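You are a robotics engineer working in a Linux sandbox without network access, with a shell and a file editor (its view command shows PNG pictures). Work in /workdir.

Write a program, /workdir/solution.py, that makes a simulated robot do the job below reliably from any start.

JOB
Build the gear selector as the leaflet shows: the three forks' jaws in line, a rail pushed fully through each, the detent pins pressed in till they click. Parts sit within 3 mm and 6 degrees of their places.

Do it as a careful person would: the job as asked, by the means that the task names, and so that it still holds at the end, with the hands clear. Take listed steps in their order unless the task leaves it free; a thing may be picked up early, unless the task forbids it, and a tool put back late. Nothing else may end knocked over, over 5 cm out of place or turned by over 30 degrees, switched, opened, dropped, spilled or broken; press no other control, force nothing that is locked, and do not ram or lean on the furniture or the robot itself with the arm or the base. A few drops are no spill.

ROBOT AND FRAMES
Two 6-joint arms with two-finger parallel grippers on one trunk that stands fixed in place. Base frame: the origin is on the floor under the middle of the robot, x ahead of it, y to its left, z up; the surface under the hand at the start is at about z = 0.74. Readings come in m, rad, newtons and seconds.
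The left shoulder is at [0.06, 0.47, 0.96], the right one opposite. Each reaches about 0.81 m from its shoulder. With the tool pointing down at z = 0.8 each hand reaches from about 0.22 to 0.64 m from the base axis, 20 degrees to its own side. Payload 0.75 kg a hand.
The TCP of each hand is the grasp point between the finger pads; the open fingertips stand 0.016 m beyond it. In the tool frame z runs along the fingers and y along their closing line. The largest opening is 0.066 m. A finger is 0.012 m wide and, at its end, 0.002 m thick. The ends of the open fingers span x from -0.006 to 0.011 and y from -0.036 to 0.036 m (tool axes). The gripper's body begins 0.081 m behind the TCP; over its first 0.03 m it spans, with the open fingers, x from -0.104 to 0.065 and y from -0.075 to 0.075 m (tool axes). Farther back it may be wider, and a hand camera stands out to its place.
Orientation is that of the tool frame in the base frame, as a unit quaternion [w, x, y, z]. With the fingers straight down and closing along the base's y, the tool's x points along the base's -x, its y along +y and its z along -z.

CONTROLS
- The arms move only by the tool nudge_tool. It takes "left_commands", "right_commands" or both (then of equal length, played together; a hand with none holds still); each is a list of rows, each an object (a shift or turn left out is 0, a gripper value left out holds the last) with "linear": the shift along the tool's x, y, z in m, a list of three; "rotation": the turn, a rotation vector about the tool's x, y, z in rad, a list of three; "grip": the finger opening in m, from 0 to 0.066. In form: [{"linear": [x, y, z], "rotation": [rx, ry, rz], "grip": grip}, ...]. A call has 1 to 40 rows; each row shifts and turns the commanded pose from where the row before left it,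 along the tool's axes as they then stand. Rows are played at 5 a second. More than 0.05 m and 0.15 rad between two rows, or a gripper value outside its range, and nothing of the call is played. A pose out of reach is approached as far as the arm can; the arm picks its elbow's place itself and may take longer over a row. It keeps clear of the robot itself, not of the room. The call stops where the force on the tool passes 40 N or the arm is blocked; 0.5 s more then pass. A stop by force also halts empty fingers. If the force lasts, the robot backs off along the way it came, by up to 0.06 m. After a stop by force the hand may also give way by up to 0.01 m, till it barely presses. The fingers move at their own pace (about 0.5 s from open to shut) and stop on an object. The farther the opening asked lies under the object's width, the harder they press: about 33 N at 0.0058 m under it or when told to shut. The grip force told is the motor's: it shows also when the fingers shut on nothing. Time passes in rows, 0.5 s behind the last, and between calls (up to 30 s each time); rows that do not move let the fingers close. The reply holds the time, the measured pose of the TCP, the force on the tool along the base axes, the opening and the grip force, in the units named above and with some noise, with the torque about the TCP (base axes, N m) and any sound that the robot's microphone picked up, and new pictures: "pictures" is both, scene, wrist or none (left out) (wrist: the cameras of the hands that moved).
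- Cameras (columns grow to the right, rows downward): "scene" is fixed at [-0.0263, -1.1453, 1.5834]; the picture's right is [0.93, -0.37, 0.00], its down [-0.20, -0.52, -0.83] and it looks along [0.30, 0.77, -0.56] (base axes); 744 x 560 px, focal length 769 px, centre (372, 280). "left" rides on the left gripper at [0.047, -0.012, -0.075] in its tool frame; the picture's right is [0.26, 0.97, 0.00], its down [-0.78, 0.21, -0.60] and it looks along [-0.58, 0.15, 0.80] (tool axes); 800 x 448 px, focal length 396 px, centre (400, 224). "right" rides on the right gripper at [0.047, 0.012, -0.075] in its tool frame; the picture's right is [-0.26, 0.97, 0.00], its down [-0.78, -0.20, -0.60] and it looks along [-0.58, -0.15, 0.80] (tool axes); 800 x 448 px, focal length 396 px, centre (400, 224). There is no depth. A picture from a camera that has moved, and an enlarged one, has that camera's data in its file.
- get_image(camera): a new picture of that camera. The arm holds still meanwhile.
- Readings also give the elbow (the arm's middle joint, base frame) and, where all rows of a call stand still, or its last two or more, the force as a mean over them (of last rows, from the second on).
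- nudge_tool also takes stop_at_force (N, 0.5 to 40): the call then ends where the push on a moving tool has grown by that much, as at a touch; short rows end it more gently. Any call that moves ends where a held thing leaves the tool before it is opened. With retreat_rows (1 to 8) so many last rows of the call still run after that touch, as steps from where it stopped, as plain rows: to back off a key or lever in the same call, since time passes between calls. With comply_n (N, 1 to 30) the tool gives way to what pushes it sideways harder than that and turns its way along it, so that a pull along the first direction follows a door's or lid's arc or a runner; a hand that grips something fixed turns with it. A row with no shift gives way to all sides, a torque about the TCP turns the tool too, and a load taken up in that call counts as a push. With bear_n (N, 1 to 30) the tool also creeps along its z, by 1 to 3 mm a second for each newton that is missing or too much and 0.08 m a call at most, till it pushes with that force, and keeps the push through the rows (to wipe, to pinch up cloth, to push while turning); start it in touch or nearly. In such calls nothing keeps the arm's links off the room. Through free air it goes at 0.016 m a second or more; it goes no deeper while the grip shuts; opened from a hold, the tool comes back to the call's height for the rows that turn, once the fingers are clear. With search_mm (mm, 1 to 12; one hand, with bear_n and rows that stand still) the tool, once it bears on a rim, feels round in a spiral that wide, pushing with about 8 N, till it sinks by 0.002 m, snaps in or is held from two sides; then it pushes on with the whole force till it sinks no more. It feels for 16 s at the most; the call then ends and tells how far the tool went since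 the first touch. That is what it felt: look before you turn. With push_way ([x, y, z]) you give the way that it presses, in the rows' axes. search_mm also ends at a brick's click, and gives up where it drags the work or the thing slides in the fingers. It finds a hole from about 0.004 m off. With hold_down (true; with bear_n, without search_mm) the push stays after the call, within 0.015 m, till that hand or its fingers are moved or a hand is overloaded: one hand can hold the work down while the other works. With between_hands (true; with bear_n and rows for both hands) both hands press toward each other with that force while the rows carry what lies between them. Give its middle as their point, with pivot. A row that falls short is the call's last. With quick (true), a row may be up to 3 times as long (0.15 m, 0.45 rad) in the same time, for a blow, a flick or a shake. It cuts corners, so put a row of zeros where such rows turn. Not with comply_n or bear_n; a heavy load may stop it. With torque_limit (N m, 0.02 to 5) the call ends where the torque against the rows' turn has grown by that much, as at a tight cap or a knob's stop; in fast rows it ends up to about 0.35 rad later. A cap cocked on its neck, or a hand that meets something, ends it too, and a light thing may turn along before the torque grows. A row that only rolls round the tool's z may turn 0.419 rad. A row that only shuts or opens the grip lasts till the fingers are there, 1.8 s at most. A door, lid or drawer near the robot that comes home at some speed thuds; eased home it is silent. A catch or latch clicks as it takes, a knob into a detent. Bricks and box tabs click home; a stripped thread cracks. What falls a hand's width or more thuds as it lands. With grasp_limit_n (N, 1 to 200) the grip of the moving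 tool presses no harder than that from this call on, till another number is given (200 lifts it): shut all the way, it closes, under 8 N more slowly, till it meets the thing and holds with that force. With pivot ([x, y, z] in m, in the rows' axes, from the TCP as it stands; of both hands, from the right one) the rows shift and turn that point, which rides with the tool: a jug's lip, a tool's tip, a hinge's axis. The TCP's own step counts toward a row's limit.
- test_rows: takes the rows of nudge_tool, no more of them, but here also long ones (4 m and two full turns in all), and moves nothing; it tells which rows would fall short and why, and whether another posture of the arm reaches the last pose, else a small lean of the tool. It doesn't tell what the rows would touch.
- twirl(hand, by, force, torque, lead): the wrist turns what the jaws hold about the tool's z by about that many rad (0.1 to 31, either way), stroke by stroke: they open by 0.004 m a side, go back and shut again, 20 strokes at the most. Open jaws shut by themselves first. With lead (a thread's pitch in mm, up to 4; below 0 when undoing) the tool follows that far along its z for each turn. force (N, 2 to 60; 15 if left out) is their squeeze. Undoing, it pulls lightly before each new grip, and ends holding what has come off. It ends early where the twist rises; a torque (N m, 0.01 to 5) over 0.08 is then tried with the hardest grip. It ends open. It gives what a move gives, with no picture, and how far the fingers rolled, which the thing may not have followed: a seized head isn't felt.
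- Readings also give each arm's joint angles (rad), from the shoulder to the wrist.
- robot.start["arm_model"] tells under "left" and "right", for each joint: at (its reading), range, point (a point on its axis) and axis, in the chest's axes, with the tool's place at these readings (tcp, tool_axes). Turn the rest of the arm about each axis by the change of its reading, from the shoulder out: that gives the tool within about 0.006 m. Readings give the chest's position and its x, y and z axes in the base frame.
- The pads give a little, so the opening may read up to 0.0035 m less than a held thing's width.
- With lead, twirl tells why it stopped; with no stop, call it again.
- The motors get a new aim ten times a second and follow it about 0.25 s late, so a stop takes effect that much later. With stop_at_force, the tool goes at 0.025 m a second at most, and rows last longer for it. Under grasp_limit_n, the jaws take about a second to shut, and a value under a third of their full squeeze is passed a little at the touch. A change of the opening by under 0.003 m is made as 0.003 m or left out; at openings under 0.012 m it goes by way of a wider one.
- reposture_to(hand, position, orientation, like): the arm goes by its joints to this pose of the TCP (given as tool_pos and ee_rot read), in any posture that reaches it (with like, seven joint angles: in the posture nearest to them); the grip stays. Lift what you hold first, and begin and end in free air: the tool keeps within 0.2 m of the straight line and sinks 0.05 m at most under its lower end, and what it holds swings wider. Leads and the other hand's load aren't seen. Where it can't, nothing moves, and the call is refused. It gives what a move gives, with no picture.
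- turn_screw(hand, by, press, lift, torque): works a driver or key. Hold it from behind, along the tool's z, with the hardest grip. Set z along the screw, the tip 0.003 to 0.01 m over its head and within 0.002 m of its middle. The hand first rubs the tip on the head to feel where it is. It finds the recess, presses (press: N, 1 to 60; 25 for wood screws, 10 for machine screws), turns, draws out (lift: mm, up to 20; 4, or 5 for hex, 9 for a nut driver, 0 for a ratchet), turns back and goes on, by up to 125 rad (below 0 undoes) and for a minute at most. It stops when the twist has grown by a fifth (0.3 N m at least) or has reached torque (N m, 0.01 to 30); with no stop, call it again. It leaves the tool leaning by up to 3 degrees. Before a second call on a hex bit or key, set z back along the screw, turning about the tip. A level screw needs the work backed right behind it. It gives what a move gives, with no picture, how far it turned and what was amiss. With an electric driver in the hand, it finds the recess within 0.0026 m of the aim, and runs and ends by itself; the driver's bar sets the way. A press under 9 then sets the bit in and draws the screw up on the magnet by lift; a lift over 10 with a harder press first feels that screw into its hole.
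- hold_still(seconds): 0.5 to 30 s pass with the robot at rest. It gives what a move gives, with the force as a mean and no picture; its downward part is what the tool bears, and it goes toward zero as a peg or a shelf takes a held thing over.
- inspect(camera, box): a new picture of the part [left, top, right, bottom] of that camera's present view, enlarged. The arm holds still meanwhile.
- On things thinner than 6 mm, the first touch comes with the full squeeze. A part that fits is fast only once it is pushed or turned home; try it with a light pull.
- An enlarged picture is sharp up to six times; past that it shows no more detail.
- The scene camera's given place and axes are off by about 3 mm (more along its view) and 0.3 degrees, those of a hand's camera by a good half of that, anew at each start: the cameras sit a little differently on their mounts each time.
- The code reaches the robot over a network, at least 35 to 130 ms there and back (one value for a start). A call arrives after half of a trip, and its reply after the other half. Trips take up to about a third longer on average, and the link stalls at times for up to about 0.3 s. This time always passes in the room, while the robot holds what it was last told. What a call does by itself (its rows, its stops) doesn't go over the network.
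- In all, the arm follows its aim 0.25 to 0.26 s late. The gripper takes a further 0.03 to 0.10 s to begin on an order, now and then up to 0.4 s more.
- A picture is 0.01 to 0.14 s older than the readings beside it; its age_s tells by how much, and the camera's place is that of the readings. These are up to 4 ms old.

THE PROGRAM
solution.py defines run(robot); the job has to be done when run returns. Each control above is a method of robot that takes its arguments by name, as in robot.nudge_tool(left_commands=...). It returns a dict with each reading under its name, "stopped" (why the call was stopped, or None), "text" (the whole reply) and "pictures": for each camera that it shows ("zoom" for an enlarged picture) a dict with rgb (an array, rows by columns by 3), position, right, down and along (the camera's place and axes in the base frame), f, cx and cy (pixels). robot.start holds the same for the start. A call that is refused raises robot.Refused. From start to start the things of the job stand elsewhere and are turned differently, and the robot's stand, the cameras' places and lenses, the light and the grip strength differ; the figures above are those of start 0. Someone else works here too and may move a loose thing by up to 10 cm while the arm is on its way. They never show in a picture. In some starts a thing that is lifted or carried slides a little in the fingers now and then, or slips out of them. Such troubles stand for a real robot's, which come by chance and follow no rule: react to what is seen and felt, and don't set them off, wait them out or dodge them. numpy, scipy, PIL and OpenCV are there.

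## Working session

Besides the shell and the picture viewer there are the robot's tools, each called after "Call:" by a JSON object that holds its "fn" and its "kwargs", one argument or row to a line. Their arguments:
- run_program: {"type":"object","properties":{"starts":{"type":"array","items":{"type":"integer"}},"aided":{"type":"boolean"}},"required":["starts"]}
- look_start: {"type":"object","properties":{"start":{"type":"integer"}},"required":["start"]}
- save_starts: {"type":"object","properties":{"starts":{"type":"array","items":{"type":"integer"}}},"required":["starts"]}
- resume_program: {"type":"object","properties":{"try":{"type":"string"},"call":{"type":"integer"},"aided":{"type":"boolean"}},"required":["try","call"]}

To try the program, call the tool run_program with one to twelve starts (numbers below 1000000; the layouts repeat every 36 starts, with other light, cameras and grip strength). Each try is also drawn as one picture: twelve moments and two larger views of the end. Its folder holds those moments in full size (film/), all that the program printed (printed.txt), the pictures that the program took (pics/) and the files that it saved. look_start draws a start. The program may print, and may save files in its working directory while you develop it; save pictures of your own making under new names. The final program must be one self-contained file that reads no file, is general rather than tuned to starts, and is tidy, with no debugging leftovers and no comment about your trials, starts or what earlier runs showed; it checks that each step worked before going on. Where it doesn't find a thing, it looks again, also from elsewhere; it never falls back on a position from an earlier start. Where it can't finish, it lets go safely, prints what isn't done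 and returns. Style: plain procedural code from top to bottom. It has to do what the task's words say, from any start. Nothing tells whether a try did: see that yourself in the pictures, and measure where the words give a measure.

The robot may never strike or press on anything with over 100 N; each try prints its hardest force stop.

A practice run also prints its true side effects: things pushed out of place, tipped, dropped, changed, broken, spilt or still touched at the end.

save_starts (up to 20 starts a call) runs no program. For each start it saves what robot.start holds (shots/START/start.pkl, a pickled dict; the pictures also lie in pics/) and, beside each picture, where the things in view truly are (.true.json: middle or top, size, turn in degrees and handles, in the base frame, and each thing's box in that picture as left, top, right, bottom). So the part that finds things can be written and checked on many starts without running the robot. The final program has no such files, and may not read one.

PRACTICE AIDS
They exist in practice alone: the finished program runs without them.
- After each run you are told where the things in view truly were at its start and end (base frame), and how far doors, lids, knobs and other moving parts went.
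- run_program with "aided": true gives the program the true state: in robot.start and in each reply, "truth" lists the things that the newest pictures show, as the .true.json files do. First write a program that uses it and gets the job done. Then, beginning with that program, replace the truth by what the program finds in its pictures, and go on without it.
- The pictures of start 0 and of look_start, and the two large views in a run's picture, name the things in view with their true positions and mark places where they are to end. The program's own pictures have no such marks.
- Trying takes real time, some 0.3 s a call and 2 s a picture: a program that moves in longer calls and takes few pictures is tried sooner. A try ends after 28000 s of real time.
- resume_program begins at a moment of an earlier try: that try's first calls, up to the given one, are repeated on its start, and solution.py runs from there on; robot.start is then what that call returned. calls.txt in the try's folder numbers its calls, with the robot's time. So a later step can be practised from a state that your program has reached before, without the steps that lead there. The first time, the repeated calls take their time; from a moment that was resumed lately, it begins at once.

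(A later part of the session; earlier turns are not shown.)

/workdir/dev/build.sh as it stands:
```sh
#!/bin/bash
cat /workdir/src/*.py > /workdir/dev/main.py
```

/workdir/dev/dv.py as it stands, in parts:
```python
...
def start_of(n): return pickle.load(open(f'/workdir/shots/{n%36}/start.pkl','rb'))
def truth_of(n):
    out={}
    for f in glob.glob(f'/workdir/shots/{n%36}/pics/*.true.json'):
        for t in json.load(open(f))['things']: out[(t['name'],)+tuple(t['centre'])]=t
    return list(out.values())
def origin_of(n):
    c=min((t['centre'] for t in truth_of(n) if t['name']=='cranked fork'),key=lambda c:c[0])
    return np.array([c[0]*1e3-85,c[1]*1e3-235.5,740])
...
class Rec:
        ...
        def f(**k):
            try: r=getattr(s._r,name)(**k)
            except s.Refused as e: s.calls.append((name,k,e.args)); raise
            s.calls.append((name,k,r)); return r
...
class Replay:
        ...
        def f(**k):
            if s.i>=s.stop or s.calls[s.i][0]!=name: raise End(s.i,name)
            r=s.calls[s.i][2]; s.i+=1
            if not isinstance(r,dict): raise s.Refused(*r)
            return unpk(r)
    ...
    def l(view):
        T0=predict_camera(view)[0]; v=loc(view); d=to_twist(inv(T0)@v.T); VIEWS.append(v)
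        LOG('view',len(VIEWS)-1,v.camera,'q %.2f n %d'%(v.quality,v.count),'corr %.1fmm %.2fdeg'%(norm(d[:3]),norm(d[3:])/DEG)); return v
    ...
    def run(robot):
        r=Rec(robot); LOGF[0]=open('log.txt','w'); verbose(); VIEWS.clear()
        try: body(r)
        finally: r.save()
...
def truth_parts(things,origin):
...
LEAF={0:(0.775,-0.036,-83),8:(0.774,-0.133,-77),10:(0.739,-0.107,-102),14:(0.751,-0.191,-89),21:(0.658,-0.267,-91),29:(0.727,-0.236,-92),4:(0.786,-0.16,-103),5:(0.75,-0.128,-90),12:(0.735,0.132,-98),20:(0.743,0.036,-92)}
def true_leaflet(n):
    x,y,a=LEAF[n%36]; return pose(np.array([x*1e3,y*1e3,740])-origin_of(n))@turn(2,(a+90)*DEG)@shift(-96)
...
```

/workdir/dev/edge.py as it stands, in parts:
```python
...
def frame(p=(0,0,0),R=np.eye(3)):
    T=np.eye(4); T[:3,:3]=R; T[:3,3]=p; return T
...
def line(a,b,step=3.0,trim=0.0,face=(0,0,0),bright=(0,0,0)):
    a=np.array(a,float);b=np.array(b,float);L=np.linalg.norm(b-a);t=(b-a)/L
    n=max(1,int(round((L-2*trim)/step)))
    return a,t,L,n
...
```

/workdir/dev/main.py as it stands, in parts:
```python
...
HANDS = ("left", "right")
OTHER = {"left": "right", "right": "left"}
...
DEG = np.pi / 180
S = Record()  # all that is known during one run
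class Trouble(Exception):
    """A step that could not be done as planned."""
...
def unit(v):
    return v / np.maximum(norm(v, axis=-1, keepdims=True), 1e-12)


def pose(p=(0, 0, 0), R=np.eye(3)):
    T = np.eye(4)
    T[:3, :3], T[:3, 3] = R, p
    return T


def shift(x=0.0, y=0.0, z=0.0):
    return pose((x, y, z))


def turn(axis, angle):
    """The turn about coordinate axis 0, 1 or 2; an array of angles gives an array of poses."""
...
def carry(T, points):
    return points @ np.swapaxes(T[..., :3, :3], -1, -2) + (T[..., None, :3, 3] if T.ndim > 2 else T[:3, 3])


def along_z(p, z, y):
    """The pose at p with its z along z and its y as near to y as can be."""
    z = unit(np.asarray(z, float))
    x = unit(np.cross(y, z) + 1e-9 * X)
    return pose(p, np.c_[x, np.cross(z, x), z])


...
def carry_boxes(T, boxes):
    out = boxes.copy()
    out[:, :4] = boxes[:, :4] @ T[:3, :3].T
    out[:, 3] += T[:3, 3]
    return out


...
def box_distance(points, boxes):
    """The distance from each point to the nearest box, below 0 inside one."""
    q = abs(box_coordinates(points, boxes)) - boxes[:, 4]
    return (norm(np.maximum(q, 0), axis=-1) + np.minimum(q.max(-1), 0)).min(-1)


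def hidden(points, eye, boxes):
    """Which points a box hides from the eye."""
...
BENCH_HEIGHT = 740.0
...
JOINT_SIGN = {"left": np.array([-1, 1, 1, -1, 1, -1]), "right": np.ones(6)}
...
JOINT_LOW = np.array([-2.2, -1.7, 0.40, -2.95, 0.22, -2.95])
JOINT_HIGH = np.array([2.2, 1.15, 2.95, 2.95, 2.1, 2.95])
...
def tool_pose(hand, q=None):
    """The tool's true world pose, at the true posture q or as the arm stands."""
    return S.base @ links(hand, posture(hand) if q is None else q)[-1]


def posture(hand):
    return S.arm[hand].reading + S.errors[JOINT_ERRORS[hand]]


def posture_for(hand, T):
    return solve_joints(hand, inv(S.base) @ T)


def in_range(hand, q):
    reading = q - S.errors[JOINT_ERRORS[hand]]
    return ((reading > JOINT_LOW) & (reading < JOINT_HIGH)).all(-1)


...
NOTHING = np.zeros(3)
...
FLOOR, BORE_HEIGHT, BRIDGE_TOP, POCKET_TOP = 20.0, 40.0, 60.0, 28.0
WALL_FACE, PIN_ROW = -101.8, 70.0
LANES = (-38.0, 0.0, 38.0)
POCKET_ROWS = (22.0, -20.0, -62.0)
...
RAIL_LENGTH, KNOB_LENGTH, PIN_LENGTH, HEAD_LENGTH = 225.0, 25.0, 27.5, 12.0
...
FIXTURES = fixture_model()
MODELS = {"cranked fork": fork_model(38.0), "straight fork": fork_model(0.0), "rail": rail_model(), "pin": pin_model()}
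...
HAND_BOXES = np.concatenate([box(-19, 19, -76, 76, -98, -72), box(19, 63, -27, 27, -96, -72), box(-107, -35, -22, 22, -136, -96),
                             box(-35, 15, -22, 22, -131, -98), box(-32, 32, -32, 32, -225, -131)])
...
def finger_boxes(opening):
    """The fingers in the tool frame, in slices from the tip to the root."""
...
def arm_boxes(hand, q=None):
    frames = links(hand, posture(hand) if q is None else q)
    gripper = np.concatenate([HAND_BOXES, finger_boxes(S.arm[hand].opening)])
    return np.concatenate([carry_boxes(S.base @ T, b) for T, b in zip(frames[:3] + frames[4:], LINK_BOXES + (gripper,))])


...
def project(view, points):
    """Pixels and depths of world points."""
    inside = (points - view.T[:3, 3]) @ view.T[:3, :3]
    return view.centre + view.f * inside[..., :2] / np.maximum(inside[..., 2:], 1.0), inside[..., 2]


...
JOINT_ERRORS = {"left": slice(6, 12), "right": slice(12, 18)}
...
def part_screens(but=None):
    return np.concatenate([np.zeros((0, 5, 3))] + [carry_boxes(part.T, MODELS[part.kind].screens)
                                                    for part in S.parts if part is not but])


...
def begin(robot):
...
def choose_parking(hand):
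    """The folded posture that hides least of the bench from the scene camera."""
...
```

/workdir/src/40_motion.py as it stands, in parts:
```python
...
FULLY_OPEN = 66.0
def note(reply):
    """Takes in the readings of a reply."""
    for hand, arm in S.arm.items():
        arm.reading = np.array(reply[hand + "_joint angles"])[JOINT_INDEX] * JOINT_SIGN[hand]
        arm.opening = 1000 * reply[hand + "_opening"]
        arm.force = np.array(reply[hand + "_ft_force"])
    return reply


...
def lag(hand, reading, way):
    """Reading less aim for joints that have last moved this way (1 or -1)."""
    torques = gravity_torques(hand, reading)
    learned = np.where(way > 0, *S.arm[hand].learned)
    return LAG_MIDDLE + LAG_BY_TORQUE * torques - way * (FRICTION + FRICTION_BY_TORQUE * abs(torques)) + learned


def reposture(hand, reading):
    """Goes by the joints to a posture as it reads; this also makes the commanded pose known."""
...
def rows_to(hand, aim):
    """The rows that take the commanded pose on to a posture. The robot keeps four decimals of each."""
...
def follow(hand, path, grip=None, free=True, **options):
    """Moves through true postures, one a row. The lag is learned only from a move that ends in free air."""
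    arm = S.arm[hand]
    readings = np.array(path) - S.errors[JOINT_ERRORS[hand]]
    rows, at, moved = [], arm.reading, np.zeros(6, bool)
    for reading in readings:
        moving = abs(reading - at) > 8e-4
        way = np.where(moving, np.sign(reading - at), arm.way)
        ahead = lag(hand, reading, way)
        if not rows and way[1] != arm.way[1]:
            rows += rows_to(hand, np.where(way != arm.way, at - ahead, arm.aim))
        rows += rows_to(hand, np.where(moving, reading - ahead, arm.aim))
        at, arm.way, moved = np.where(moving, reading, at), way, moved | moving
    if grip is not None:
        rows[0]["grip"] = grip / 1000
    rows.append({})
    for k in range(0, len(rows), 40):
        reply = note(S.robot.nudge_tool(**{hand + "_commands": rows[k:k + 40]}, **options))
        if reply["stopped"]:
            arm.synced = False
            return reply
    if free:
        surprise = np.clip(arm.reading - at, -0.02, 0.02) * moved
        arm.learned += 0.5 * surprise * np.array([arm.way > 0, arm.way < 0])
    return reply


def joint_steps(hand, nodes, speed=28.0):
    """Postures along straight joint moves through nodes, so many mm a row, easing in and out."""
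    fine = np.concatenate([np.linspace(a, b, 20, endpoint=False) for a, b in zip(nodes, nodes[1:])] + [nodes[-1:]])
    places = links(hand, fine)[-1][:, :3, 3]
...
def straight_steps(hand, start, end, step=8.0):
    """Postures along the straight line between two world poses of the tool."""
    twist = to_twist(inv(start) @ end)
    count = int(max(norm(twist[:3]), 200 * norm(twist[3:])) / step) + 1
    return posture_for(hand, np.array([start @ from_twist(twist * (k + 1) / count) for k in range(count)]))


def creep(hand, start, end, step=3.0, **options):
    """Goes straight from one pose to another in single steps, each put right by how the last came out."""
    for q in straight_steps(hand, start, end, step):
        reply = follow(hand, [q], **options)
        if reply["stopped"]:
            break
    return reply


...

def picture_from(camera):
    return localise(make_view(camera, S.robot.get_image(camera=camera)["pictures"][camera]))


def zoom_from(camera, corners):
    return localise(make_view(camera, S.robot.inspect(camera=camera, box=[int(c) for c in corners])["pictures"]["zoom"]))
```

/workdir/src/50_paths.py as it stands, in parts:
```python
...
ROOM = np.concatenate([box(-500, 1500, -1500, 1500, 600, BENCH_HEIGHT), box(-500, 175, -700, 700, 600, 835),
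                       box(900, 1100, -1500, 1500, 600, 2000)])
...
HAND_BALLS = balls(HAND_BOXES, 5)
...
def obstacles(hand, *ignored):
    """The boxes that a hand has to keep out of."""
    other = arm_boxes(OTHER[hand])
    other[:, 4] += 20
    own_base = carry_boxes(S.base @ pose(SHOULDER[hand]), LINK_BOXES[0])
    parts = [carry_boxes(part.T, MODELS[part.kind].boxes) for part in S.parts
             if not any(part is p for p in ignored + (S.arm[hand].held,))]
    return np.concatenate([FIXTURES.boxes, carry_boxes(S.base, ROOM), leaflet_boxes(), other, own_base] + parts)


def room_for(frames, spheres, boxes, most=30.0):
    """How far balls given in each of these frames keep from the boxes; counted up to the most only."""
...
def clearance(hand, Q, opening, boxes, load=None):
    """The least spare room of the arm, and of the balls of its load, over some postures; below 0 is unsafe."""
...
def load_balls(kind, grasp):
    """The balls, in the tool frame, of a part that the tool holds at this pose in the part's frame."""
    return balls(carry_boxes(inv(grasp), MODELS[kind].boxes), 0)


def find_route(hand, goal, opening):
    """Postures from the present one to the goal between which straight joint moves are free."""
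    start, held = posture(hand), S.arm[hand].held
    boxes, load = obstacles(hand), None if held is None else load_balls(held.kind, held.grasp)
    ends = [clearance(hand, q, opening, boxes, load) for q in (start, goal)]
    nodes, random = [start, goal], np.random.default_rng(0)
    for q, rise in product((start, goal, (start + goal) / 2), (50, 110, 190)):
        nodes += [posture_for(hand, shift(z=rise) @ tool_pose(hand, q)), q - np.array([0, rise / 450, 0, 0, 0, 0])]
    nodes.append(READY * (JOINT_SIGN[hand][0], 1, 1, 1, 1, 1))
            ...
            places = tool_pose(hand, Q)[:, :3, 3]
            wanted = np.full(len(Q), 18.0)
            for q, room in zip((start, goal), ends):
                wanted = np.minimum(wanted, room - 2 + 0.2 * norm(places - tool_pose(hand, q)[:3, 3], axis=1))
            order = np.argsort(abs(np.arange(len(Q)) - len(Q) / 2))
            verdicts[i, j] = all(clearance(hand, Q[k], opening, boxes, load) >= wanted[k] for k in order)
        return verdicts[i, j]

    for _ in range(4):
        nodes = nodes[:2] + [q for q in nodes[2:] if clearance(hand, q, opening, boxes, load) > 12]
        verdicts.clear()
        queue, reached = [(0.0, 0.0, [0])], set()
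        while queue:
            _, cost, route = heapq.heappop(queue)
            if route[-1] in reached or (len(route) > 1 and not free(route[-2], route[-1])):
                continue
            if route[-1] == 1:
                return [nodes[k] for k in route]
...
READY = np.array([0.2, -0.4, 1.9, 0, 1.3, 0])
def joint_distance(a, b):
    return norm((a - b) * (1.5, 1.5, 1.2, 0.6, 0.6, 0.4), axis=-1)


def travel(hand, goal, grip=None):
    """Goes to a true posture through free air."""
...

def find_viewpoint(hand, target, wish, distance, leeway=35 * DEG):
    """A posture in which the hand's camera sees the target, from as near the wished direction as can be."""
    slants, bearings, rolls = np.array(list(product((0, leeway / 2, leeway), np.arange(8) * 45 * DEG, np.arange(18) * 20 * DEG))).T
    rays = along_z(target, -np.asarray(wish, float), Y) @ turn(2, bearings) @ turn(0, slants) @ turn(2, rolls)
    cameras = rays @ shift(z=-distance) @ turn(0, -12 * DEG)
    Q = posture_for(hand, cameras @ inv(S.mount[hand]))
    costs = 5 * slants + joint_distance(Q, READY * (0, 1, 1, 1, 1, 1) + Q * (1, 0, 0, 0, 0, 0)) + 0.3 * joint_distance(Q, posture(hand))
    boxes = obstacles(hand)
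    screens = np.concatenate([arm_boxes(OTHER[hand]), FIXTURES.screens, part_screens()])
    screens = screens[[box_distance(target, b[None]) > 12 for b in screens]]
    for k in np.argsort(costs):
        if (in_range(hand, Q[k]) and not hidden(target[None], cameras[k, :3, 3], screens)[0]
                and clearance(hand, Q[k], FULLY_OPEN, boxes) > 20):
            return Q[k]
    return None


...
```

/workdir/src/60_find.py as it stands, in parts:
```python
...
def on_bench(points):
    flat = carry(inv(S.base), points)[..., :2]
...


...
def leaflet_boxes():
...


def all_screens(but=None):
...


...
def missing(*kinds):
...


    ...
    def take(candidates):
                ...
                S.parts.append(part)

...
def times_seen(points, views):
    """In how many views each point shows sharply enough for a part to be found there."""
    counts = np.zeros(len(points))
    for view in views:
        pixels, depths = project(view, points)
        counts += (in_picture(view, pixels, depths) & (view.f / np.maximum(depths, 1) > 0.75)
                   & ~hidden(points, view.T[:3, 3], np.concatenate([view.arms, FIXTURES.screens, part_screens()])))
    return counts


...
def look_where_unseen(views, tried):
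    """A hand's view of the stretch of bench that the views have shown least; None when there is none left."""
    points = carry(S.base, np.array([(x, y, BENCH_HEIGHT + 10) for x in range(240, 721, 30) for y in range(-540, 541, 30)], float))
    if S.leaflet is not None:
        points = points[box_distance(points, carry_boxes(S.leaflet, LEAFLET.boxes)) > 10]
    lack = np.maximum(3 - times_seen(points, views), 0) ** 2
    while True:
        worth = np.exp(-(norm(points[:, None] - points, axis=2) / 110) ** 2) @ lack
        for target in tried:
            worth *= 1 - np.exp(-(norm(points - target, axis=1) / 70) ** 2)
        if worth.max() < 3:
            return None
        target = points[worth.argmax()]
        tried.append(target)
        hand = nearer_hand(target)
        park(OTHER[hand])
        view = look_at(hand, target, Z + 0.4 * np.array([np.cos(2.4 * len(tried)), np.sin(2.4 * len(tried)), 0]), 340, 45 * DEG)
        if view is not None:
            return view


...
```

View /workdir/tmp/a.png

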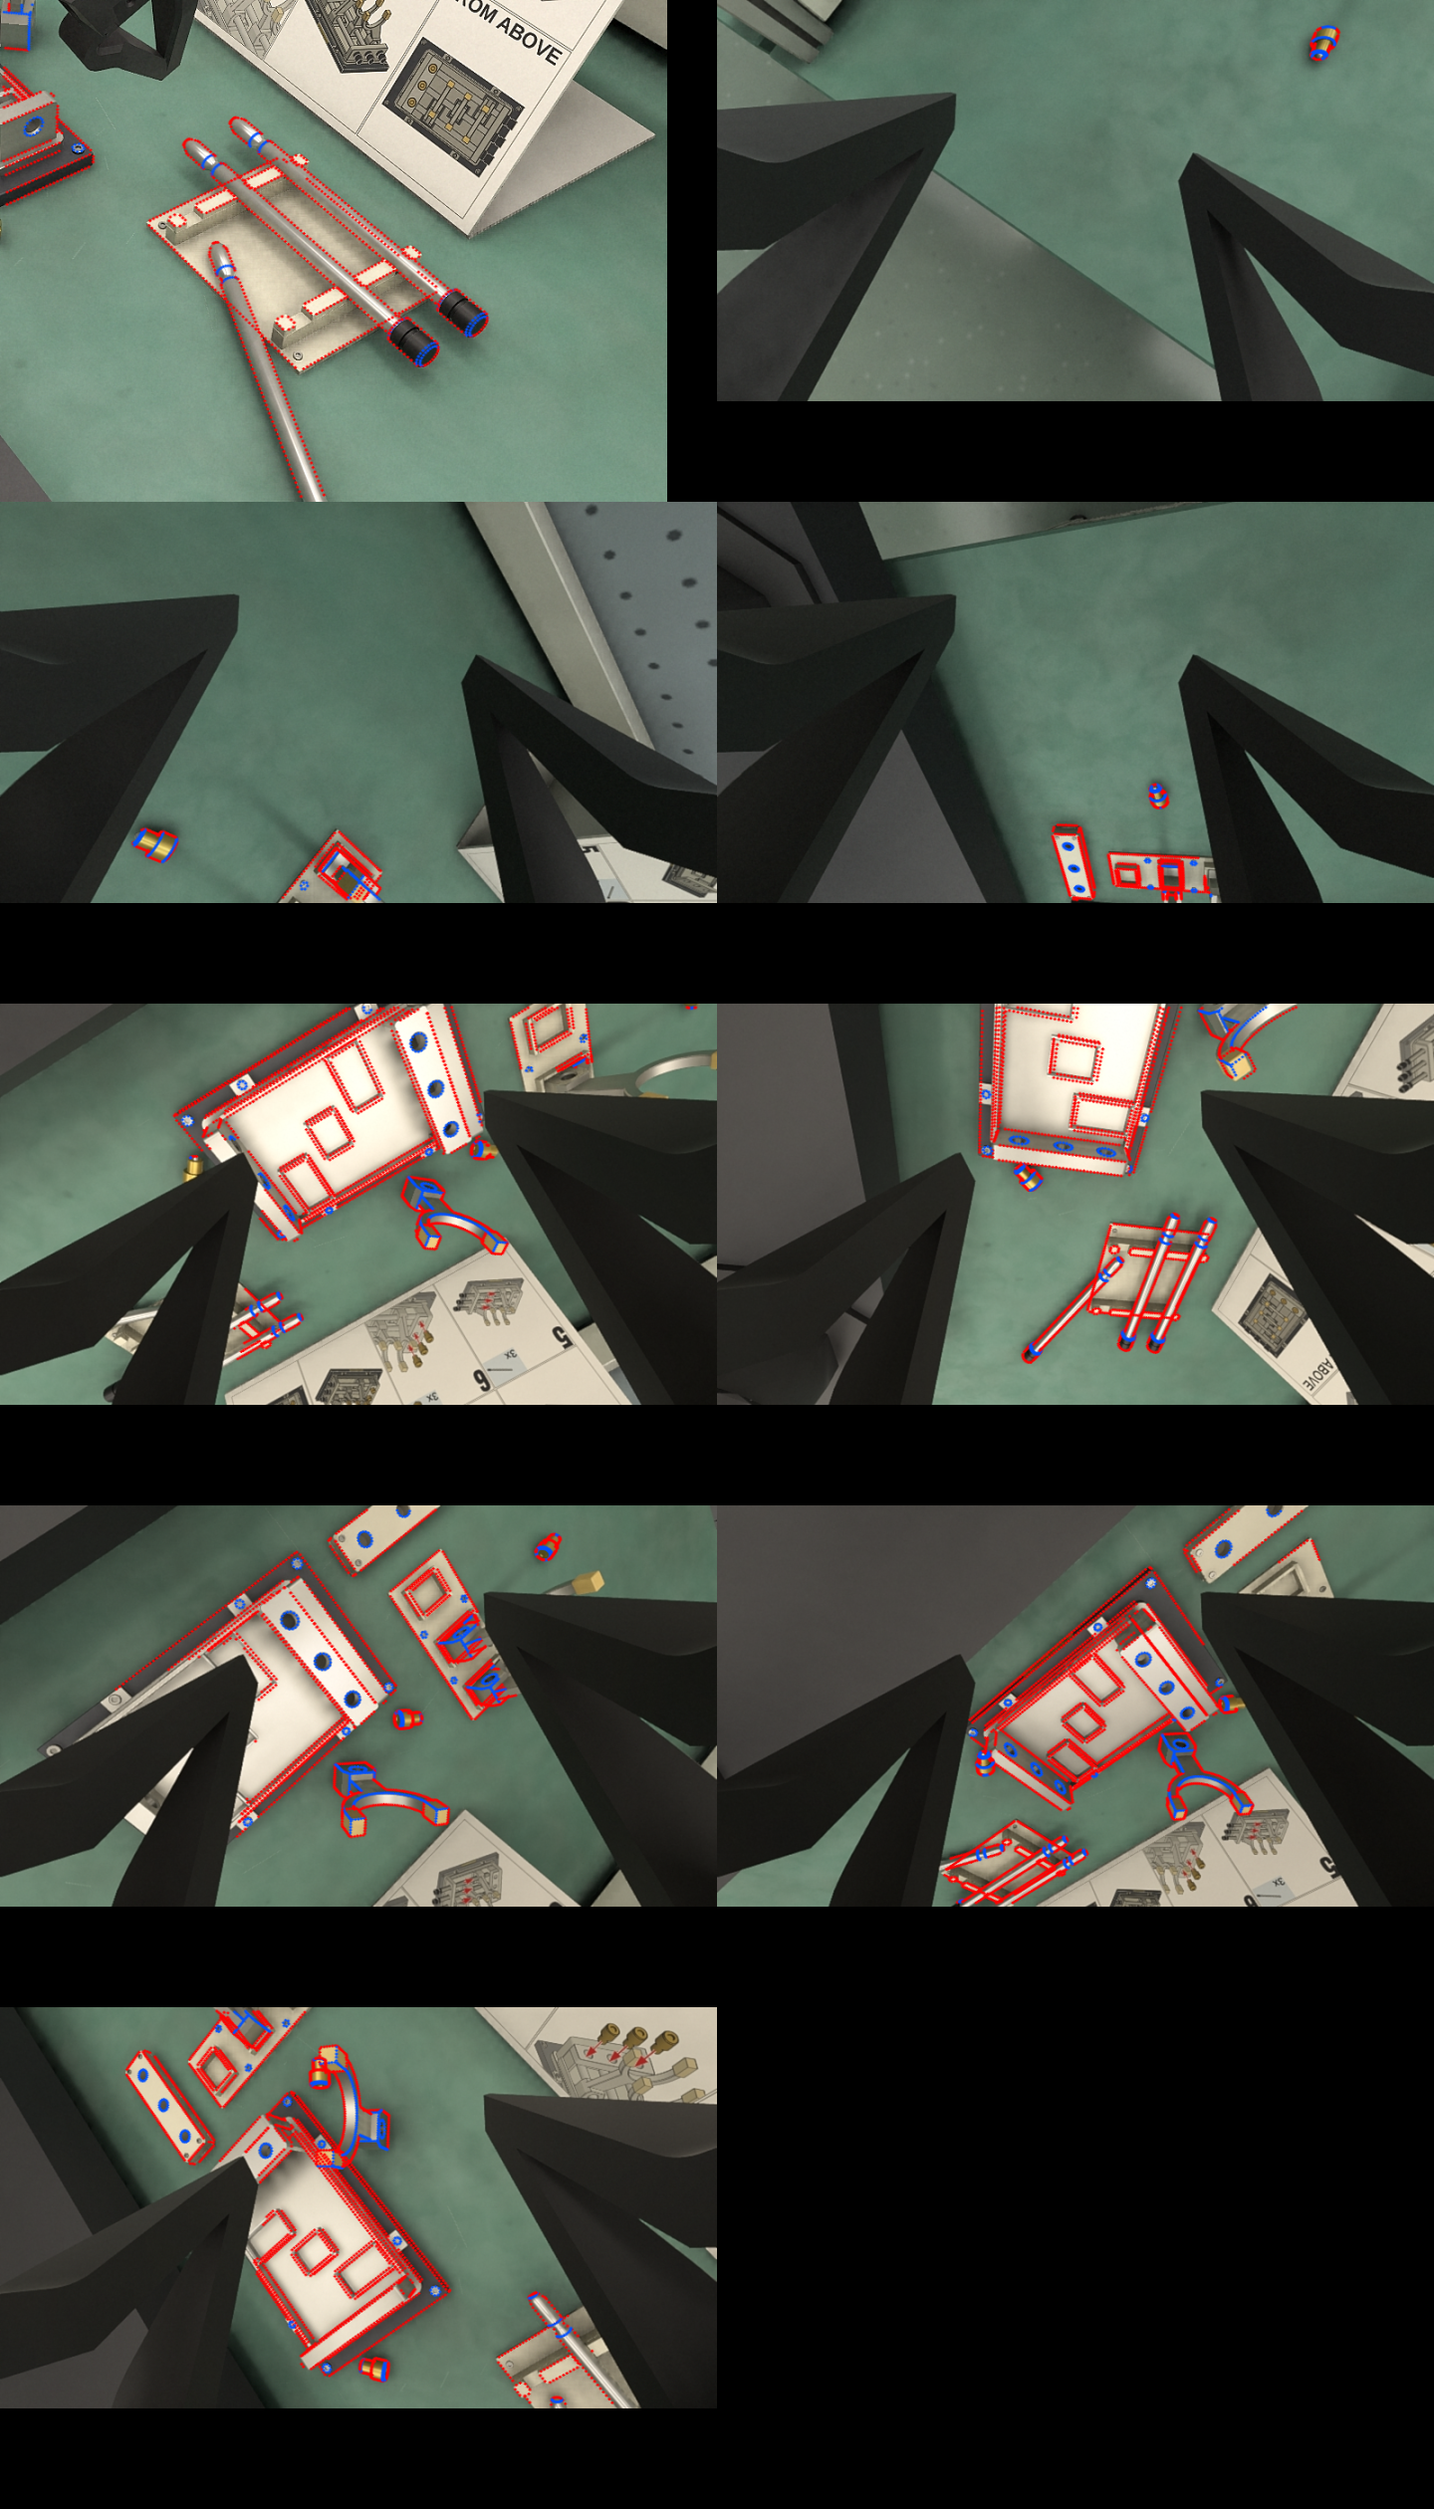

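```bash
cd /workdir; python - <<'EOF'
p='src/40_motion.py'; s=open(p).read()
s=s.replace("""        arm.force = np.array(reply[hand + "_ft_force"])
""","""        if arm.held is not None:
            arm.held.T = tool_pose(hand) @ inv(arm.held.grasp)
""")
s=s.replace("""    if free:
        surprise = np.clip(arm.reading - at, -0.02, 0.02) * moved
        arm.learned += 0.5 * surprise * np.array([arm.way > 0, arm.way < 0])
    return reply
""","""    if free:
        learn(hand, (arm.reading - at) * moved)
    return reply


def learn(hand, surprise):
    arm = S.arm[hand]
    arm.learned += 0.5 * np.clip(surprise, -0.02, 0.02) * np.array([arm.way > 0, arm.way < 0])
""")
a=s.index('def creep'); b=s.index('def picture_from')
s=s[:a]+'''def go_straight(hand, end, step=8.0, grip=None):
    if not S.arm[hand].synced:
        reposture(hand, S.arm[hand].reading)
    reply = follow(hand, straight_steps(hand, tool_pose(hand), end, step), grip)
    if reply["stopped"]:
        raise Trouble(f"the {hand} arm was stopped: {reply['stopped']}")


def creep(hand, end, way, step, free, lead, beyond=0.0):
    """Steers the tool along the line that leads to a pose, and on beyond it, till it is held up.

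    Contact is expected once less than the free distance is left, and the aim then leads the tool by no more
    than the lead. Gives the distance that is left.
    """
    def left():
        return (end[:3, 3] - tool_pose(hand)[:3, 3]) @ way

    asked = left()
    while left() > 0.3 - beyond and left() - asked < lead:
        asked -= min(step, max(left() + beyond, 0.8))
        in_air = asked > free
        reply = follow(hand, [posture_for(hand, pose(-asked * way) @ end)], free=in_air)
        LOGSTEP(hand, end, way, asked, reply)
        if reply["stopped"]:
            raise Trouble(f"the {hand} arm was stopped: {reply['stopped']}")
        if not in_air:
            learn(hand, posture(hand) - posture_for(hand, pose(-left() * way) @ end))
    return left()


LOGSTEP = lambda *a: None


def relax(hand):
    """Sets the aim to where the arm pushes on nothing."""
    arm = S.arm[hand]
    if not arm.synced:
        reposture(hand, arm.reading)
    aim = arm.reading - sum(lag(hand, arm.reading, way * np.ones(6)) for way in (1, -1)) / 2
    note(S.robot.nudge_tool(**{hand + "_commands": rows_to(hand, aim) + [{}]}))


def set_grip(hand, opening):
    note(S.robot.nudge_tool(**{hand + "_commands": [{"grip": opening / 1000}, {}, {}]}))
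    return S.arm[hand].opening


'''+s[b:]
s=s.rstrip()+'''


def scene_closeup(target, radius=100.0):
    """An enlarged scene picture of what lies round a point; the whole picture if the point is outside it."""
    pixel, depth = project(S.scene, target)
    half = radius * S.scene.f / depth * np.array([1.33, 1])
    low = np.clip(pixel - half, 0, np.maximum(S.scene.size - 2 * half, 0))
    return zoom_from("scene", [*low, *np.minimum(low + 2 * half, S.scene.size)])


'''
s=s.replace("; the whole picture if the point is outside it.",".")
open(p,'w').write(s)

p='src/50_paths.py'; s=open(p).read()
a=s.index('def find_route'); b=s.index('    for _ in range(4):\n        nodes = nodes[:2]')
s=s[:a]+'''def lowest(hand, Q, load):
    """The height over the bench of the lowest point of the hand and its load."""
    spheres = np.concatenate([HAND_BALLS, [(3, 0, 16, 7)]] + ([] if load is None else [load]))
    return (carry(tool_pose(hand, np.atleast_2d(Q)), spheres[:, :3])[..., 2] - spheres[:, 3]).min(1)


def headroom():
    """How high the hands keep on their way: over any fork while one isn't known."""
    return 135.0 if missing("cranked fork", "straight fork") else 55.0


def find_route(hand, goal, opening):
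    """Postures from the present one to the goal between which straight joint moves are free."""
    start, held = posture(hand), S.arm[hand].held
    boxes, load = obstacles(hand), None if held is None else load_balls(held.kind, held.grasp)
    ends = [(tool_pose(hand, q)[:3, 3], clearance(hand, q, opening, boxes, load), lowest(hand, q, load)) for q in (start, goal)]
    nodes, random = [start, goal], np.random.default_rng(0)
    for q, rise in product((start, goal, (start + goal) / 2), (50, 110, 190)):
        nodes += [posture_for(hand, shift(z=rise) @ tool_pose(hand, q)), posture_for(hand, tool_pose(hand, q) @ shift(z=-rise)),
                  q - np.array([0, rise / 450, 0, 0, 0, 0])]
    nodes.append(READY * (JOINT_SIGN[hand][0], 1, 1, 1, 1, 1))
    verdicts = {}

    def free(i, j):
        if (i, j) not in verdicts:
            Q = joint_steps(hand, [nodes[i], nodes[j]], 14.0)
            places = tool_pose(hand, Q)[:, :3, 3]
            wanted, height = np.full(len(Q), 18.0), np.full(len(Q), headroom())
            for place, room, low in ends:
                wanted = np.minimum(wanted, room - 2 + 0.2 * np.maximum(norm(places - place, axis=1) - 10, 0))
                height = np.minimum(height, low - 3 + 0.3 * norm(places - place, axis=1))
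            order = np.argsort(abs(np.arange(len(Q)) - len(Q) / 2))
            verdicts[i, j] = ((lowest(hand, Q, load) >= height).all()
                              and all(clearance(hand, Q[k], opening, boxes, load) >= wanted[k] for k in order))
        return verdicts[i, j]

'''+s[b:]
a=s.index('def find_viewpoint')
s=s[:a]+'''def find_viewpoint(hand, points, distance, wish, shun, keep_off):
    """A posture in which the hand's camera sees the points, from near the wished side and across the shunned line."""
    slants, bearings = np.array([(0, 0)] + list(product(np.arange(18, 73, 18) * DEG, np.arange(16) * 22.5 * DEG))).T
    rays = pose(points.mean(0)) @ turn(2, bearings) @ turn(1, np.pi + slants) @ shift(z=-distance)
    screens = np.concatenate([arm_boxes(OTHER[hand]), all_screens()])
    unseen = np.array([hidden(points + 8 * unit(eye - points), eye, screens).mean() for eye in rays[:, :3, 3]])
    costs = 8 * unseen + 3 * norm(rays[:, :3, 2] + unit(wish), axis=1) * norm(wish) + 4 * (rays[:, :3, 2] @ shun) ** 2
    cameras = rays[unseen < 0.8, None] @ turn(2, np.arange(18) * 20 * DEG) @ turn(0, -12 * DEG)
    Q = posture_for(hand, cameras @ inv(S.mount[hand]))
    costs = costs[unseen < 0.8, None] + joint_distance(Q, READY * (0, 1, 1, 1, 1, 1) + Q * (1, 0, 0, 0, 0, 0))
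    costs, Q = (costs + 0.3 * joint_distance(Q, posture(hand)))[in_range(hand, Q)], Q[in_range(hand, Q)]
    boxes = np.concatenate([obstacles(hand), *keep_off])
    for k in np.argsort(costs):
        if lowest(hand, Q[k], None) > headroom() and clearance(hand, Q[k], FULLY_OPEN, boxes) > 20:
            return Q[k]
    return None


def look_at(hand, points, distance, wish=NOTHING, shun=NOTHING, keep_off=()):
    """The empty hand's view of some points, in a list that is empty if it can get none."""
    for farther in (1, 1.3):
        goal = find_viewpoint(hand, np.atleast_2d(points).astype(float), farther * distance, np.asarray(wish, float), shun, keep_off)
        if goal is not None:
            travel(hand, goal, FULLY_OPEN)
            return [picture_from(hand)]
    return []


'''
open(p,'w').write(s)

p='src/60_find.py'; s=open(p).read()
s=s.replace("""        view = look_at(hand, target, Z + 0.4 * np.array([np.cos(2.4 * len(tried)), np.sin(2.4 * len(tried)), 0]), 340, 45 * DEG)
        if view is not None:
            return view
""","""        found = look_at(hand, target, 340, Z + 0.4 * np.array([np.cos(2.4 * len(tried)), np.sin(2.4 * len(tried)), 0]))
        if found:
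            return found
""").replace("""        if worth.max() < 3:
            return None
""","""        if worth.max() < 3:
            return []
""").replace("; None when there is none left.",", if any is left.")
s=s.replace("np.concatenate([view.arms, FIXTURES.screens, part_screens()])","np.concatenate([view.arms, all_screens()])")
open(p,'w').write(s)
EOF
cat > src/70_plan.py <<'EOF'
# ---------------------------------------------------------------------------------------------- planning
# A grasp is the tool's pose in a part's frame. A station is a pose at which a part is taken or let go,
# with the way along which it arrives there and the length of that straight run.

HOVER, LIFT = 60.0, 40.0


def make_grasps(kind):
    """The ways to hold a part. Short is how far before its home a part so held has to be let go."""
    grasps = []

    def add(contact, approach, closing, pad, width, cost, short=0.0):
        for side in (1, -1):
            T = along_z(contact, approach, side * closing) @ shift(-3, 0, -pad)
            hand = np.concatenate([HAND_BOXES, finger_boxes(width + 3.5)])
            if box_distance(carry(inv(T), MODELS[kind].edges[:, 0]), hand).min() > 0:
                grasps.append(Record(T=T, width=width, cost=cost, short=short))

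    def add_round(z, tilt, depth, width, cost, short):
        across, along = np.cos(tilt * DEG), np.sin(tilt * DEG)
        pad = 16 - (4 if abs(tilt) > 50 else max(3.0, (depth - 6.5 * abs(along)) / across))
        add(z * Z, (across, 0, along), Y, pad, width, cost, short)

    if kind == "pin":
        for tilt in (-60, -45, -30, -15, 0, 15, 25, 35, 45, 60, 75, 90):
            add_round(HEAD_LENGTH / 2, tilt, 7.2, 18, 0, 5.0)
    elif kind == "rail":
        for tilt in (-30, -15, 0, 15, 30, 45):
            add_round(10, tilt, 7.0, 18, 3.0, 0.0)
            for z, cost in ((48, 0.8), (70, 0), (95, 0.8), (125, 2.0), (160, 3.0)):
                add_round(z, tilt, 5.5, 12, cost, z - 3.0)
    else:
        stem = shift(0.5, 0, 32) @ turn(1, 30 * DEG) if kind == "cranked fork" else shift(z=32)
        for tilt in np.arange(-120, 121, 15) * DEG:
            add(carry(stem, 19 * Z), (-np.sin(tilt), 0, -np.cos(tilt)), Y, 7, 10, 0)
        for tilt, side in product(np.arange(45, 136, 15) * DEG, (1, -1)):
            approach = np.array([0, side * np.sin(tilt), -np.cos(tilt)])
            add(carry(stem, 13 * Z), stem[:3, :3] @ approach, stem[:3, 0], 10, 22, 1.5)
            add(19 * Z, approach, X, 10, 32, 1.5)
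    return grasps


GRASPS = {kind: make_grasps(kind) for kind in MODELS}


def like_poses(kind, T):
    """The poses in which a part looks the same as at T."""
    if MODELS[kind].round:
        return along_z(T[:3, 3], T[:3, 2], np.cross(Z, T[:3, 2]) + 1e-6 * Y) @ turn(2, np.arange(24) * 15 * DEG)
    return T @ turn(2, np.array([0, np.pi] if kind == "straight fork" else [0]))


def resting(kind, T):
    return Record(kind=kind, T=T, way=-Z, run=LIFT, home=False)


def strain(hand, paths):
    """A cost for each path of tool poses; it grows near the joints' limits and is infinite beyond them."""
    readings = posture_for(hand, paths) - S.errors[JOINT_ERRORS[hand]]
    spare = np.minimum(readings - JOINT_LOW, JOINT_HIGH - readings).min(-2)
    possible = (spare.min(-1) > 0.04) & (abs(np.diff(readings, axis=-2)).max((-1, -2)) < 0.6) & (paths[..., 0, 2, 2] < -0.12)
    return np.where(possible, 8 * (np.maximum(0.45 - spare, 0) ** 2).sum(-1) + 1 + paths[..., 0, 2, 2], np.inf)


def crowding(hand, path, opening, boxes, load=None):
    """A cost for the tightness of a path of tool poses; infinite if it would touch something."""
    Q = posture_for(hand, path)
    if clearance(hand, Q[:1], opening, boxes) < 0 or clearance(hand, Q, opening, carry_boxes(S.base, ROOM[:1])) < -1:
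        return np.inf
    room = clearance(hand, Q, opening, boxes, load)
    return np.inf if room < 0 else 6 * np.exp(-room / 2.5)


def backing(tools, distance=HOVER):
    """For each tool pose, the path straight back from it."""
    return tools[..., None, :, :] @ np.array([shift(z=-d) for d in distance * np.array([0, 0.15, 0.35, 0.65, 1])])


def best_hold(hand, grasp, station, part, spares):
    """The best way for a hand with this grasp to serve a station, or None. Spares are openings beyond the width."""
    short = grasp.short if station.home else 0
    if station.home and short > 100:
        return None
    poses = pose(-short * station.way) @ like_poses(station.kind, station.T)
    tools = poses @ grasp.T
    steps = np.linspace(0, station.run - short, 4 + int(station.run / 40))
    loaded, empty = np.array([pose(-s * station.way) for s in steps]) @ tools[:, None], backing(tools)
    costs = (strain(hand, loaded) + strain(hand, empty)) / 2
    best = None
    for k in np.argsort(costs):
        if costs[k] >= (np.inf if best is None else best.cost - 0.3):
            break
        boxes, load = obstacles(hand, part), load_balls(station.kind, grasp.T)
        around = np.concatenate([boxes, carry_boxes(poses[k], MODELS[station.kind].boxes)])
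        cost = costs[k] + crowding(hand, loaded[k], grasp.width, boxes)
        if cost < np.inf and load_is_free(loaded[k], load, boxes, part):
            tightness, spare = min((crowding(hand, empty[k], grasp.width + spare, around), spare) for spare in spares)
            if cost + tightness < (np.inf if best is None else best.cost):
                best = Record(hand=hand, grasp=grasp, T=poses[k], opening=grasp.width + spare, cost=cost + tightness)
    return best


def load_is_free(path, load, boxes, part):
    """Whether a load ends this path in the open, and meets no loose part after its first stretch."""
    loose = [carry_boxes(p.T, MODELS[p.kind].boxes) for p in S.parts if p is not part and not p.done]
    return room_for(path[-1:], load, boxes).min() > 2 and (not loose or room_for(path[1:], load, np.concatenate(loose)).min() > -2)


TAKING, LEAVING = (18, 9), (10, 6)


def holds_at(station, part, spares, only=None):
    """For each hand and grasp that can serve a station, its best hold."""
    keys = only if only is not None else product(HANDS, range(len(GRASPS[station.kind])))
    found = {(hand, k): best_hold(hand, GRASPS[station.kind][k], station, part, spares) for hand, k in keys}
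    return {key: hold for key, hold in found.items() if hold is not None}


def join(takes, leaves, station, part):
    """The cheapest move of a part to a station that uses one grasp from start to end, or None."""
    moves = [Record(part=part, take=takes[key], leave=leaves[key], station=station,
                    cost=takes[key].cost + leaves[key].cost + takes[key].grasp.cost) for key in takes if key in leaves]
    return min(moves, key=lambda move: move.cost, default=None)


def bench_stations(part, count):
    """Free places on the bench for a part, the roomiest first."""
    kind = part.kind
    if MODELS[kind].round:
        attitudes = [along_z(9 * Z, (1, 0, -0.0145 * (kind == "rail")), Y)]
    else:
        attitudes = [np.eye(4)]
        if part.T[2, 2] < 0.9 and S.arm["left"].held is S.arm["right"].held is None:
            attitudes.append(shift(z=-carry(part.T, MODELS[kind].edges[:, 0])[:, 2].min()) @ part.T)
    boxes = np.concatenate([obstacles("left", part), obstacles("right", part)])
    scored, random = [], np.random.default_rng(len(S.fixes))
    for _ in range(3000):
        T = attitudes[random.integers(len(attitudes))]
        spot = carry(S.base, np.array([random.uniform(270, 600), random.uniform(-430, 430), BENCH_HEIGHT])) * (1, 1, 0)
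        T = pose(spot) @ turn(2, random.uniform(0, 2 * np.pi)) @ pose(-carry(T, MODELS[kind].middle) * (1, 1, 0)) @ T
        room = box_distance(carry(T, MODELS[kind].boxes[:, 3]), boxes).min()
        room = min(room, box_distance(carry(T, MODELS[kind].edges[::40, 0]), boxes).min())
        if room > 22 and on_bench(carry(T, MODELS[kind].edges[::40, 0]) - 35 * S.base[:3, 0]).all():
            scored.append((norm(spot) / 12 - min(room, 55), T))
    return [resting(kind, T) for _, T in sorted(scored, key=lambda entry: entry[0])[:count]]


def plan_relay(part, takes, leaves, wanted=3):
    """A move to a place on the bench from which the part can be taken with one of the grasps that suit its home."""
    def handiest(holds):
        return [key for hand in HANDS for key in sorted((key for key in holds if key[0] == hand),
                                                        key=lambda key: holds[key].cost + holds[key].grasp.cost)[:6]]

    moves = []
    for station in bench_stations(part, 250):
        first = join(takes, holds_at(station, part, LEAVING[:1], handiest(takes)), station, part)
        second = first and join(holds_at(station, part, TAKING[:1], handiest(leaves)), leaves, station, part)
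        if second:
            first.cost += second.cost
            moves.append(first)
        if len(moves) >= wanted:
            break
    return min(moves, key=lambda move: move.cost, default=None)


def plan_move(place):
    """The next move that brings a loose part towards a place: straight there, or by way of the bench."""
    parts = [part for part in S.parts if part.kind == place.kind and not part.done]
    takes = [holds_at(resting(part.kind, part.T), part, TAKING) for part in parts]
    leaves = holds_at(place, None, LEAVING)
    moves = [join(holds, leaves, place, part) for part, holds in zip(parts, takes)]
    if not any(moves) and leaves:
        moves = [plan_relay(part, holds, leaves) for part, holds in zip(parts, takes) if holds]
    if not any(moves):
        raise Trouble(f"no way to bring a {place.kind} to its place")
    return min(filter(None, moves), key=lambda move: move.cost)


def make_places():
    """The parts' homes in the leaflet's order."""
    forks = [Record(kind=kind, T=shift(lane, row, FLOOR) @ turn(2, yaw), way=-Z, run=32.0) for kind, lane, row, yaw
             in zip(("cranked fork", "straight fork", "cranked fork"), LANES, POCKET_ROWS, (0, 0, np.pi))]
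    rails = [Record(kind="rail", T=along_z((lane, WALL_FACE - KNOB_LENGTH, BORE_HEIGHT), Y, -X), way=Y, run=225.0) for lane in LANES[::-1]]
    pins = [Record(kind="pin", T=along_z((lane, PIN_ROW, BRIDGE_TOP + HEAD_LENGTH), -Z, Y), way=-Z, run=38.0) for lane in LANES[::-1]]
    for place in forks + rails + pins:
        place.home, place.part = True, None
    return forks + rails + pins


EOF
python - <<'EOF'
p='/workdir/src/50_paths.py'; s=open(p).read()
s=s.replace("carry_boxes(S.base, ROOM), leaflet_boxes()","carry_boxes(S.base, ROOM[1:]), leaflet_boxes()").replace('"""The boxes that a hand has to keep out of."""','"""The boxes that a hand has to keep out of, the bench aside."""')
open(p,'w').write(s)
EOF
cat >> dev/dv.py <<'EOF'
def fake_state(n):
    """a world with the true parts of layout n, arms parked"""
    begin(Replay(start=start_of(n))); S.base=S.first_base=pose(-origin_of(n)); S.fixes=[]
    S.parts=truth_parts(truth_of(n),origin_of(n))
    for t in truth_of(n):
        if t['name']=='leaflet': LEAF[n%36]=(t['centre'][0],t['centre'][1],t['yaw'])
    S.leaflet=true_leaflet(n) if n%36 in LEAF else pose(np.array([660,-100,740])-origin_of(n))
    for h in HANDS: S.arm[h].reading=S.arm[h].parked=choose_parking(h)
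def describe(m):
    t=m.take.T@m.take.grasp.T; l=m.leave.T@m.leave.grasp.T
    return '%s %s%s c%.1f(%.1f+%.1f) w%d tilt %d/%d'%(m.part.kind[:3],m.take.hand[0],'' if m.station.home else ' RELAY',m.cost,m.take.cost,m.leave.cost,m.take.grasp.width,np.degrees(np.arccos(-t[2,2])),np.degrees(np.arccos(min(1,-l[2,2]))))
EOF
cat > dev/t25.py <<'EOF'
from dv import *
print({k:len(v) for k,v in GRASPS.items()})
for n in map(int,sys.argv[1:]):
    fake_state(n); out=[]; t0=time.process_time()
    for place in make_places():
        for k in range(3):
            try: m=plan_move(place)
            except Trouble as e: out.append('FAIL '+place.kind); break
            out.append(describe(m)); m.part.T=m.station.T
            if m.station.home: m.part.done=True; break
    print(n,'%.0fs'%(time.process_time()-t0),' | '.join(out),flush=True)
EOF
dev/build.sh; cd dev; export OMP_NUM_THREADS=1 OPENBLAS_NUM_THREADS=1; (timeout 500 python t25.py 0 1 > ../tmp/o1 2>&1 & timeout 500 python t25.py 21 29 > ../tmp/o2 2>&1; wait); cat ../tmp/o1 ../tmp/o2
```

```text
{'cranked fork': 41, 'straight fork': 68, 'rail': 71, 'pin': 24}
0 30s cra l RELAY c5.0(0.8+1.8) w10 tilt 14/14 | cra r c2.4(0.6+1.7) w10 tilt 14/14 | str l RELAY c10.5(0.3+1.3) w10 tilt 0/0 | str r c9.0(1.3+6.2) w32 tilt 45/45 | FAIL cranked fork | rai r c1.6(0.3+1.3) w12 tilt 14/14 | rai r c1.7(0.4+1.4) w12 tilt 21/14 | rai r RELAY c11.7(5.5+1.4) w12 tilt 30/30 | rai r c1.8(0.4+1.4) w12 tilt 14/14 | pin l c4.7(0.5+4.1) w18 tilt 45/45 | pin r c6.2(1.2+5.0) w18 tilt 54/54 | FAIL pin
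1 26s cra l c2.2(0.6+1.6) w10 tilt 14/14 | str l RELAY c12.5(1.9+1.9) w10 tilt 14/14 | str r c8.8(0.7+6.7) w32 tilt 45/45 | FAIL cranked fork | rai r c1.9(0.3+1.6) w12 tilt 14/14 | rai r c2.8(0.6+1.4) w12 tilt 14/14 | rai r RELAY c7.4(1.1+1.4) w12 tilt 15/15 | rai r c1.9(0.3+1.6) w12 tilt 0/0 | pin l c6.2(1.0+5.2) w18 tilt 25/65 | FAIL pin | FAIL pin
{'cranked fork': 41, 'straight fork': 68, 'rail': 71, 'pin': 24}
21 34s cra r c3.0(1.2+1.8) w10 tilt 29/29 | str r c10.3(1.8+7.0) w32 tilt 45/45 | cra r c5.9(1.7+4.1) w10 tilt 45/45 | rai r c1.7(0.3+1.4) w12 tilt 21/21 | rai r c2.7(0.3+1.6) w12 tilt 14/14 | rai r c2.9(0.5+1.6) w12 tilt 29/33 | pin l c6.1(0.7+5.4) w18 tilt 25/65 | pin r c11.7(7.4+4.4) w18 tilt 45/45 | FAIL pin
29 42s cra l RELAY c5.3(1.3+1.8) w10 tilt 14/14 | cra r c2.2(0.6+1.5) w10 tilt 14/14 | FAIL straight fork | cra l RELAY c15.3(7.7+3.6) w32 tilt 45/45 | cra r c2.4(0.9+1.5) w10 tilt 14/14 | rai r c1.7(0.3+1.4) w12 tilt 14/14 | rai r c2.5(0.3+1.3) w12 tilt 14/14 | rai r c2.5(0.4+1.4) w12 tilt 14/14 | pin r RELAY c7.2(0.3+1.7) w18 tilt 14/14 | pin l c5.2(0.8+4.5) w18 tilt 45/45 | pin r RELAY c7.7(0.9+1.7) w18 tilt 14/14 | pin l c5.0(0.8+4.2) w18 tilt 45/45 | FAIL pin
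```

```bash
cd /workdir; python - <<'EOF'
p='/workdir/src/70_plan.py'; s=open(p).read()
s=s.replace("""        for tilt in np.arange(-120, 121, 15) * DEG:
            add(carry(stem, 19 * Z), (-np.sin(tilt), 0, -np.cos(tilt)), Y, 7, 10, 0)
""","""        for tilt in np.arange(-120, 121, 15) * DEG:
            add(carry(stem, 19 * Z), (-np.sin(tilt), 0, -np.cos(tilt)), Y, 7, 10, 0)
            if abs(tilt) < 0.8:
                add(carry(stem, (34 if kind == "cranked fork" else 29) * Z), (-np.sin(tilt), 0, -np.cos(tilt)), Y, 8, 10, 0.3)
""")
open(p,'w').write(s)
EOF
dev/build.sh; cat > dev/t26.py <<'EOF'
from dv import *
fake_state(0); P=make_places()
S.parts=[]
for place in P:
    t0=time.process_time(); h=holds_at(place,None,LEAVING)
    best=sorted(h.items(),key=lambda kv:kv[1].cost+kv[1].grasp.cost)
    def d(k,v):
        T=v.T@v.grasp.T; return '%s%d c%.1f z%s o%d'%(k[0][0],k[1],v.cost,T[:3,2].round(1),v.opening)
    print(place.kind,len(h),'%.1fs'%(time.process_time()-t0),[d(*kv) for kv in best[:3]],[d(*kv) for kv in best if kv[0][0]!=best[0][0][0]][:2])
    S.parts.append(Record(kind=place.kind,T=place.T,done=True))
EOF
cd dev; python t26.py
```

```text
cranked fork 21 0.3s ['r10 c1.4 z[ 0.5  0.  -0.9] o20', 'r5 c1.6 z[ 0.7  0.  -0.7] o20', 'r6 c1.6 z[ 0.7  0.  -0.7] o20'] []
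straight fork 4 0.2s ['r45 c6.2 z[ 0.   0.7 -0.7] o42', 'r42 c6.2 z[ 0.   0.7 -0.7] o42', 'r43 c7.0 z[ 0.   0.7 -0.7] o42'] []
cranked fork 0 0.1s [] []
rail 32 1.8s ['r41 c1.3 z[ 0.   0.3 -1. ] o22', 'r40 c1.4 z[ 0.   0.3 -1. ] o22', 'r52 c1.4 z[ 0.   0.5 -0.9] o22'] []
rail 28 1.6s ['r41 c1.3 z[ 0.   0.3 -1. ] o22', 'r40 c1.4 z[ 0.   0.3 -1. ] o22', 'r53 c1.4 z[ 0.   0.5 -0.9] o22'] []
rail 34 1.7s ['r41 c1.4 z[ 0.   0.3 -1. ] o22', 'r40 c1.4 z[ 0.   0.3 -1. ] o22', 'r53 c1.5 z[ 0.   0.5 -0.9] o22'] []
pin 21 1.1s ['r22 c3.2 z[-0.  0. -1.] o28', 'r23 c3.2 z[ 0. -0. -1.] o28', 'l18 c3.4 z[ 0.4 -0.3 -0.9] o28'] ['l18 c3.4 z[ 0.4 -0.3 -0.9] o28', 'l19 c3.7 z[ 0.4 -0.4 -0.9] o28']
pin 24 1.9s ['r22 c2.1 z[-0.  0. -1.] o28', 'r23 c2.1 z[ 0. -0. -1.] o28', 'r21 c2.6 z[ 0.2 -0.1 -1. ] o28'] ['l21 c2.9 z[ 0.1 -0.2 -1. ] o28', 'l20 c3.0 z[ 0.  -0.3 -1. ] o28']
pin 23 2.1s ['r23 c1.9 z[ 0. -0. -1.] o28', 'r22 c1.9 z[-0.  0. -1.] o28', 'r20 c2.3 z[ 0.2 -0.1 -1. ] o28'] ['l20 c2.5 z[ 0.2 -0.1 -1. ] o28', 'l21 c2.5 z[ 0.1 -0.2 -1. ] o28']
```

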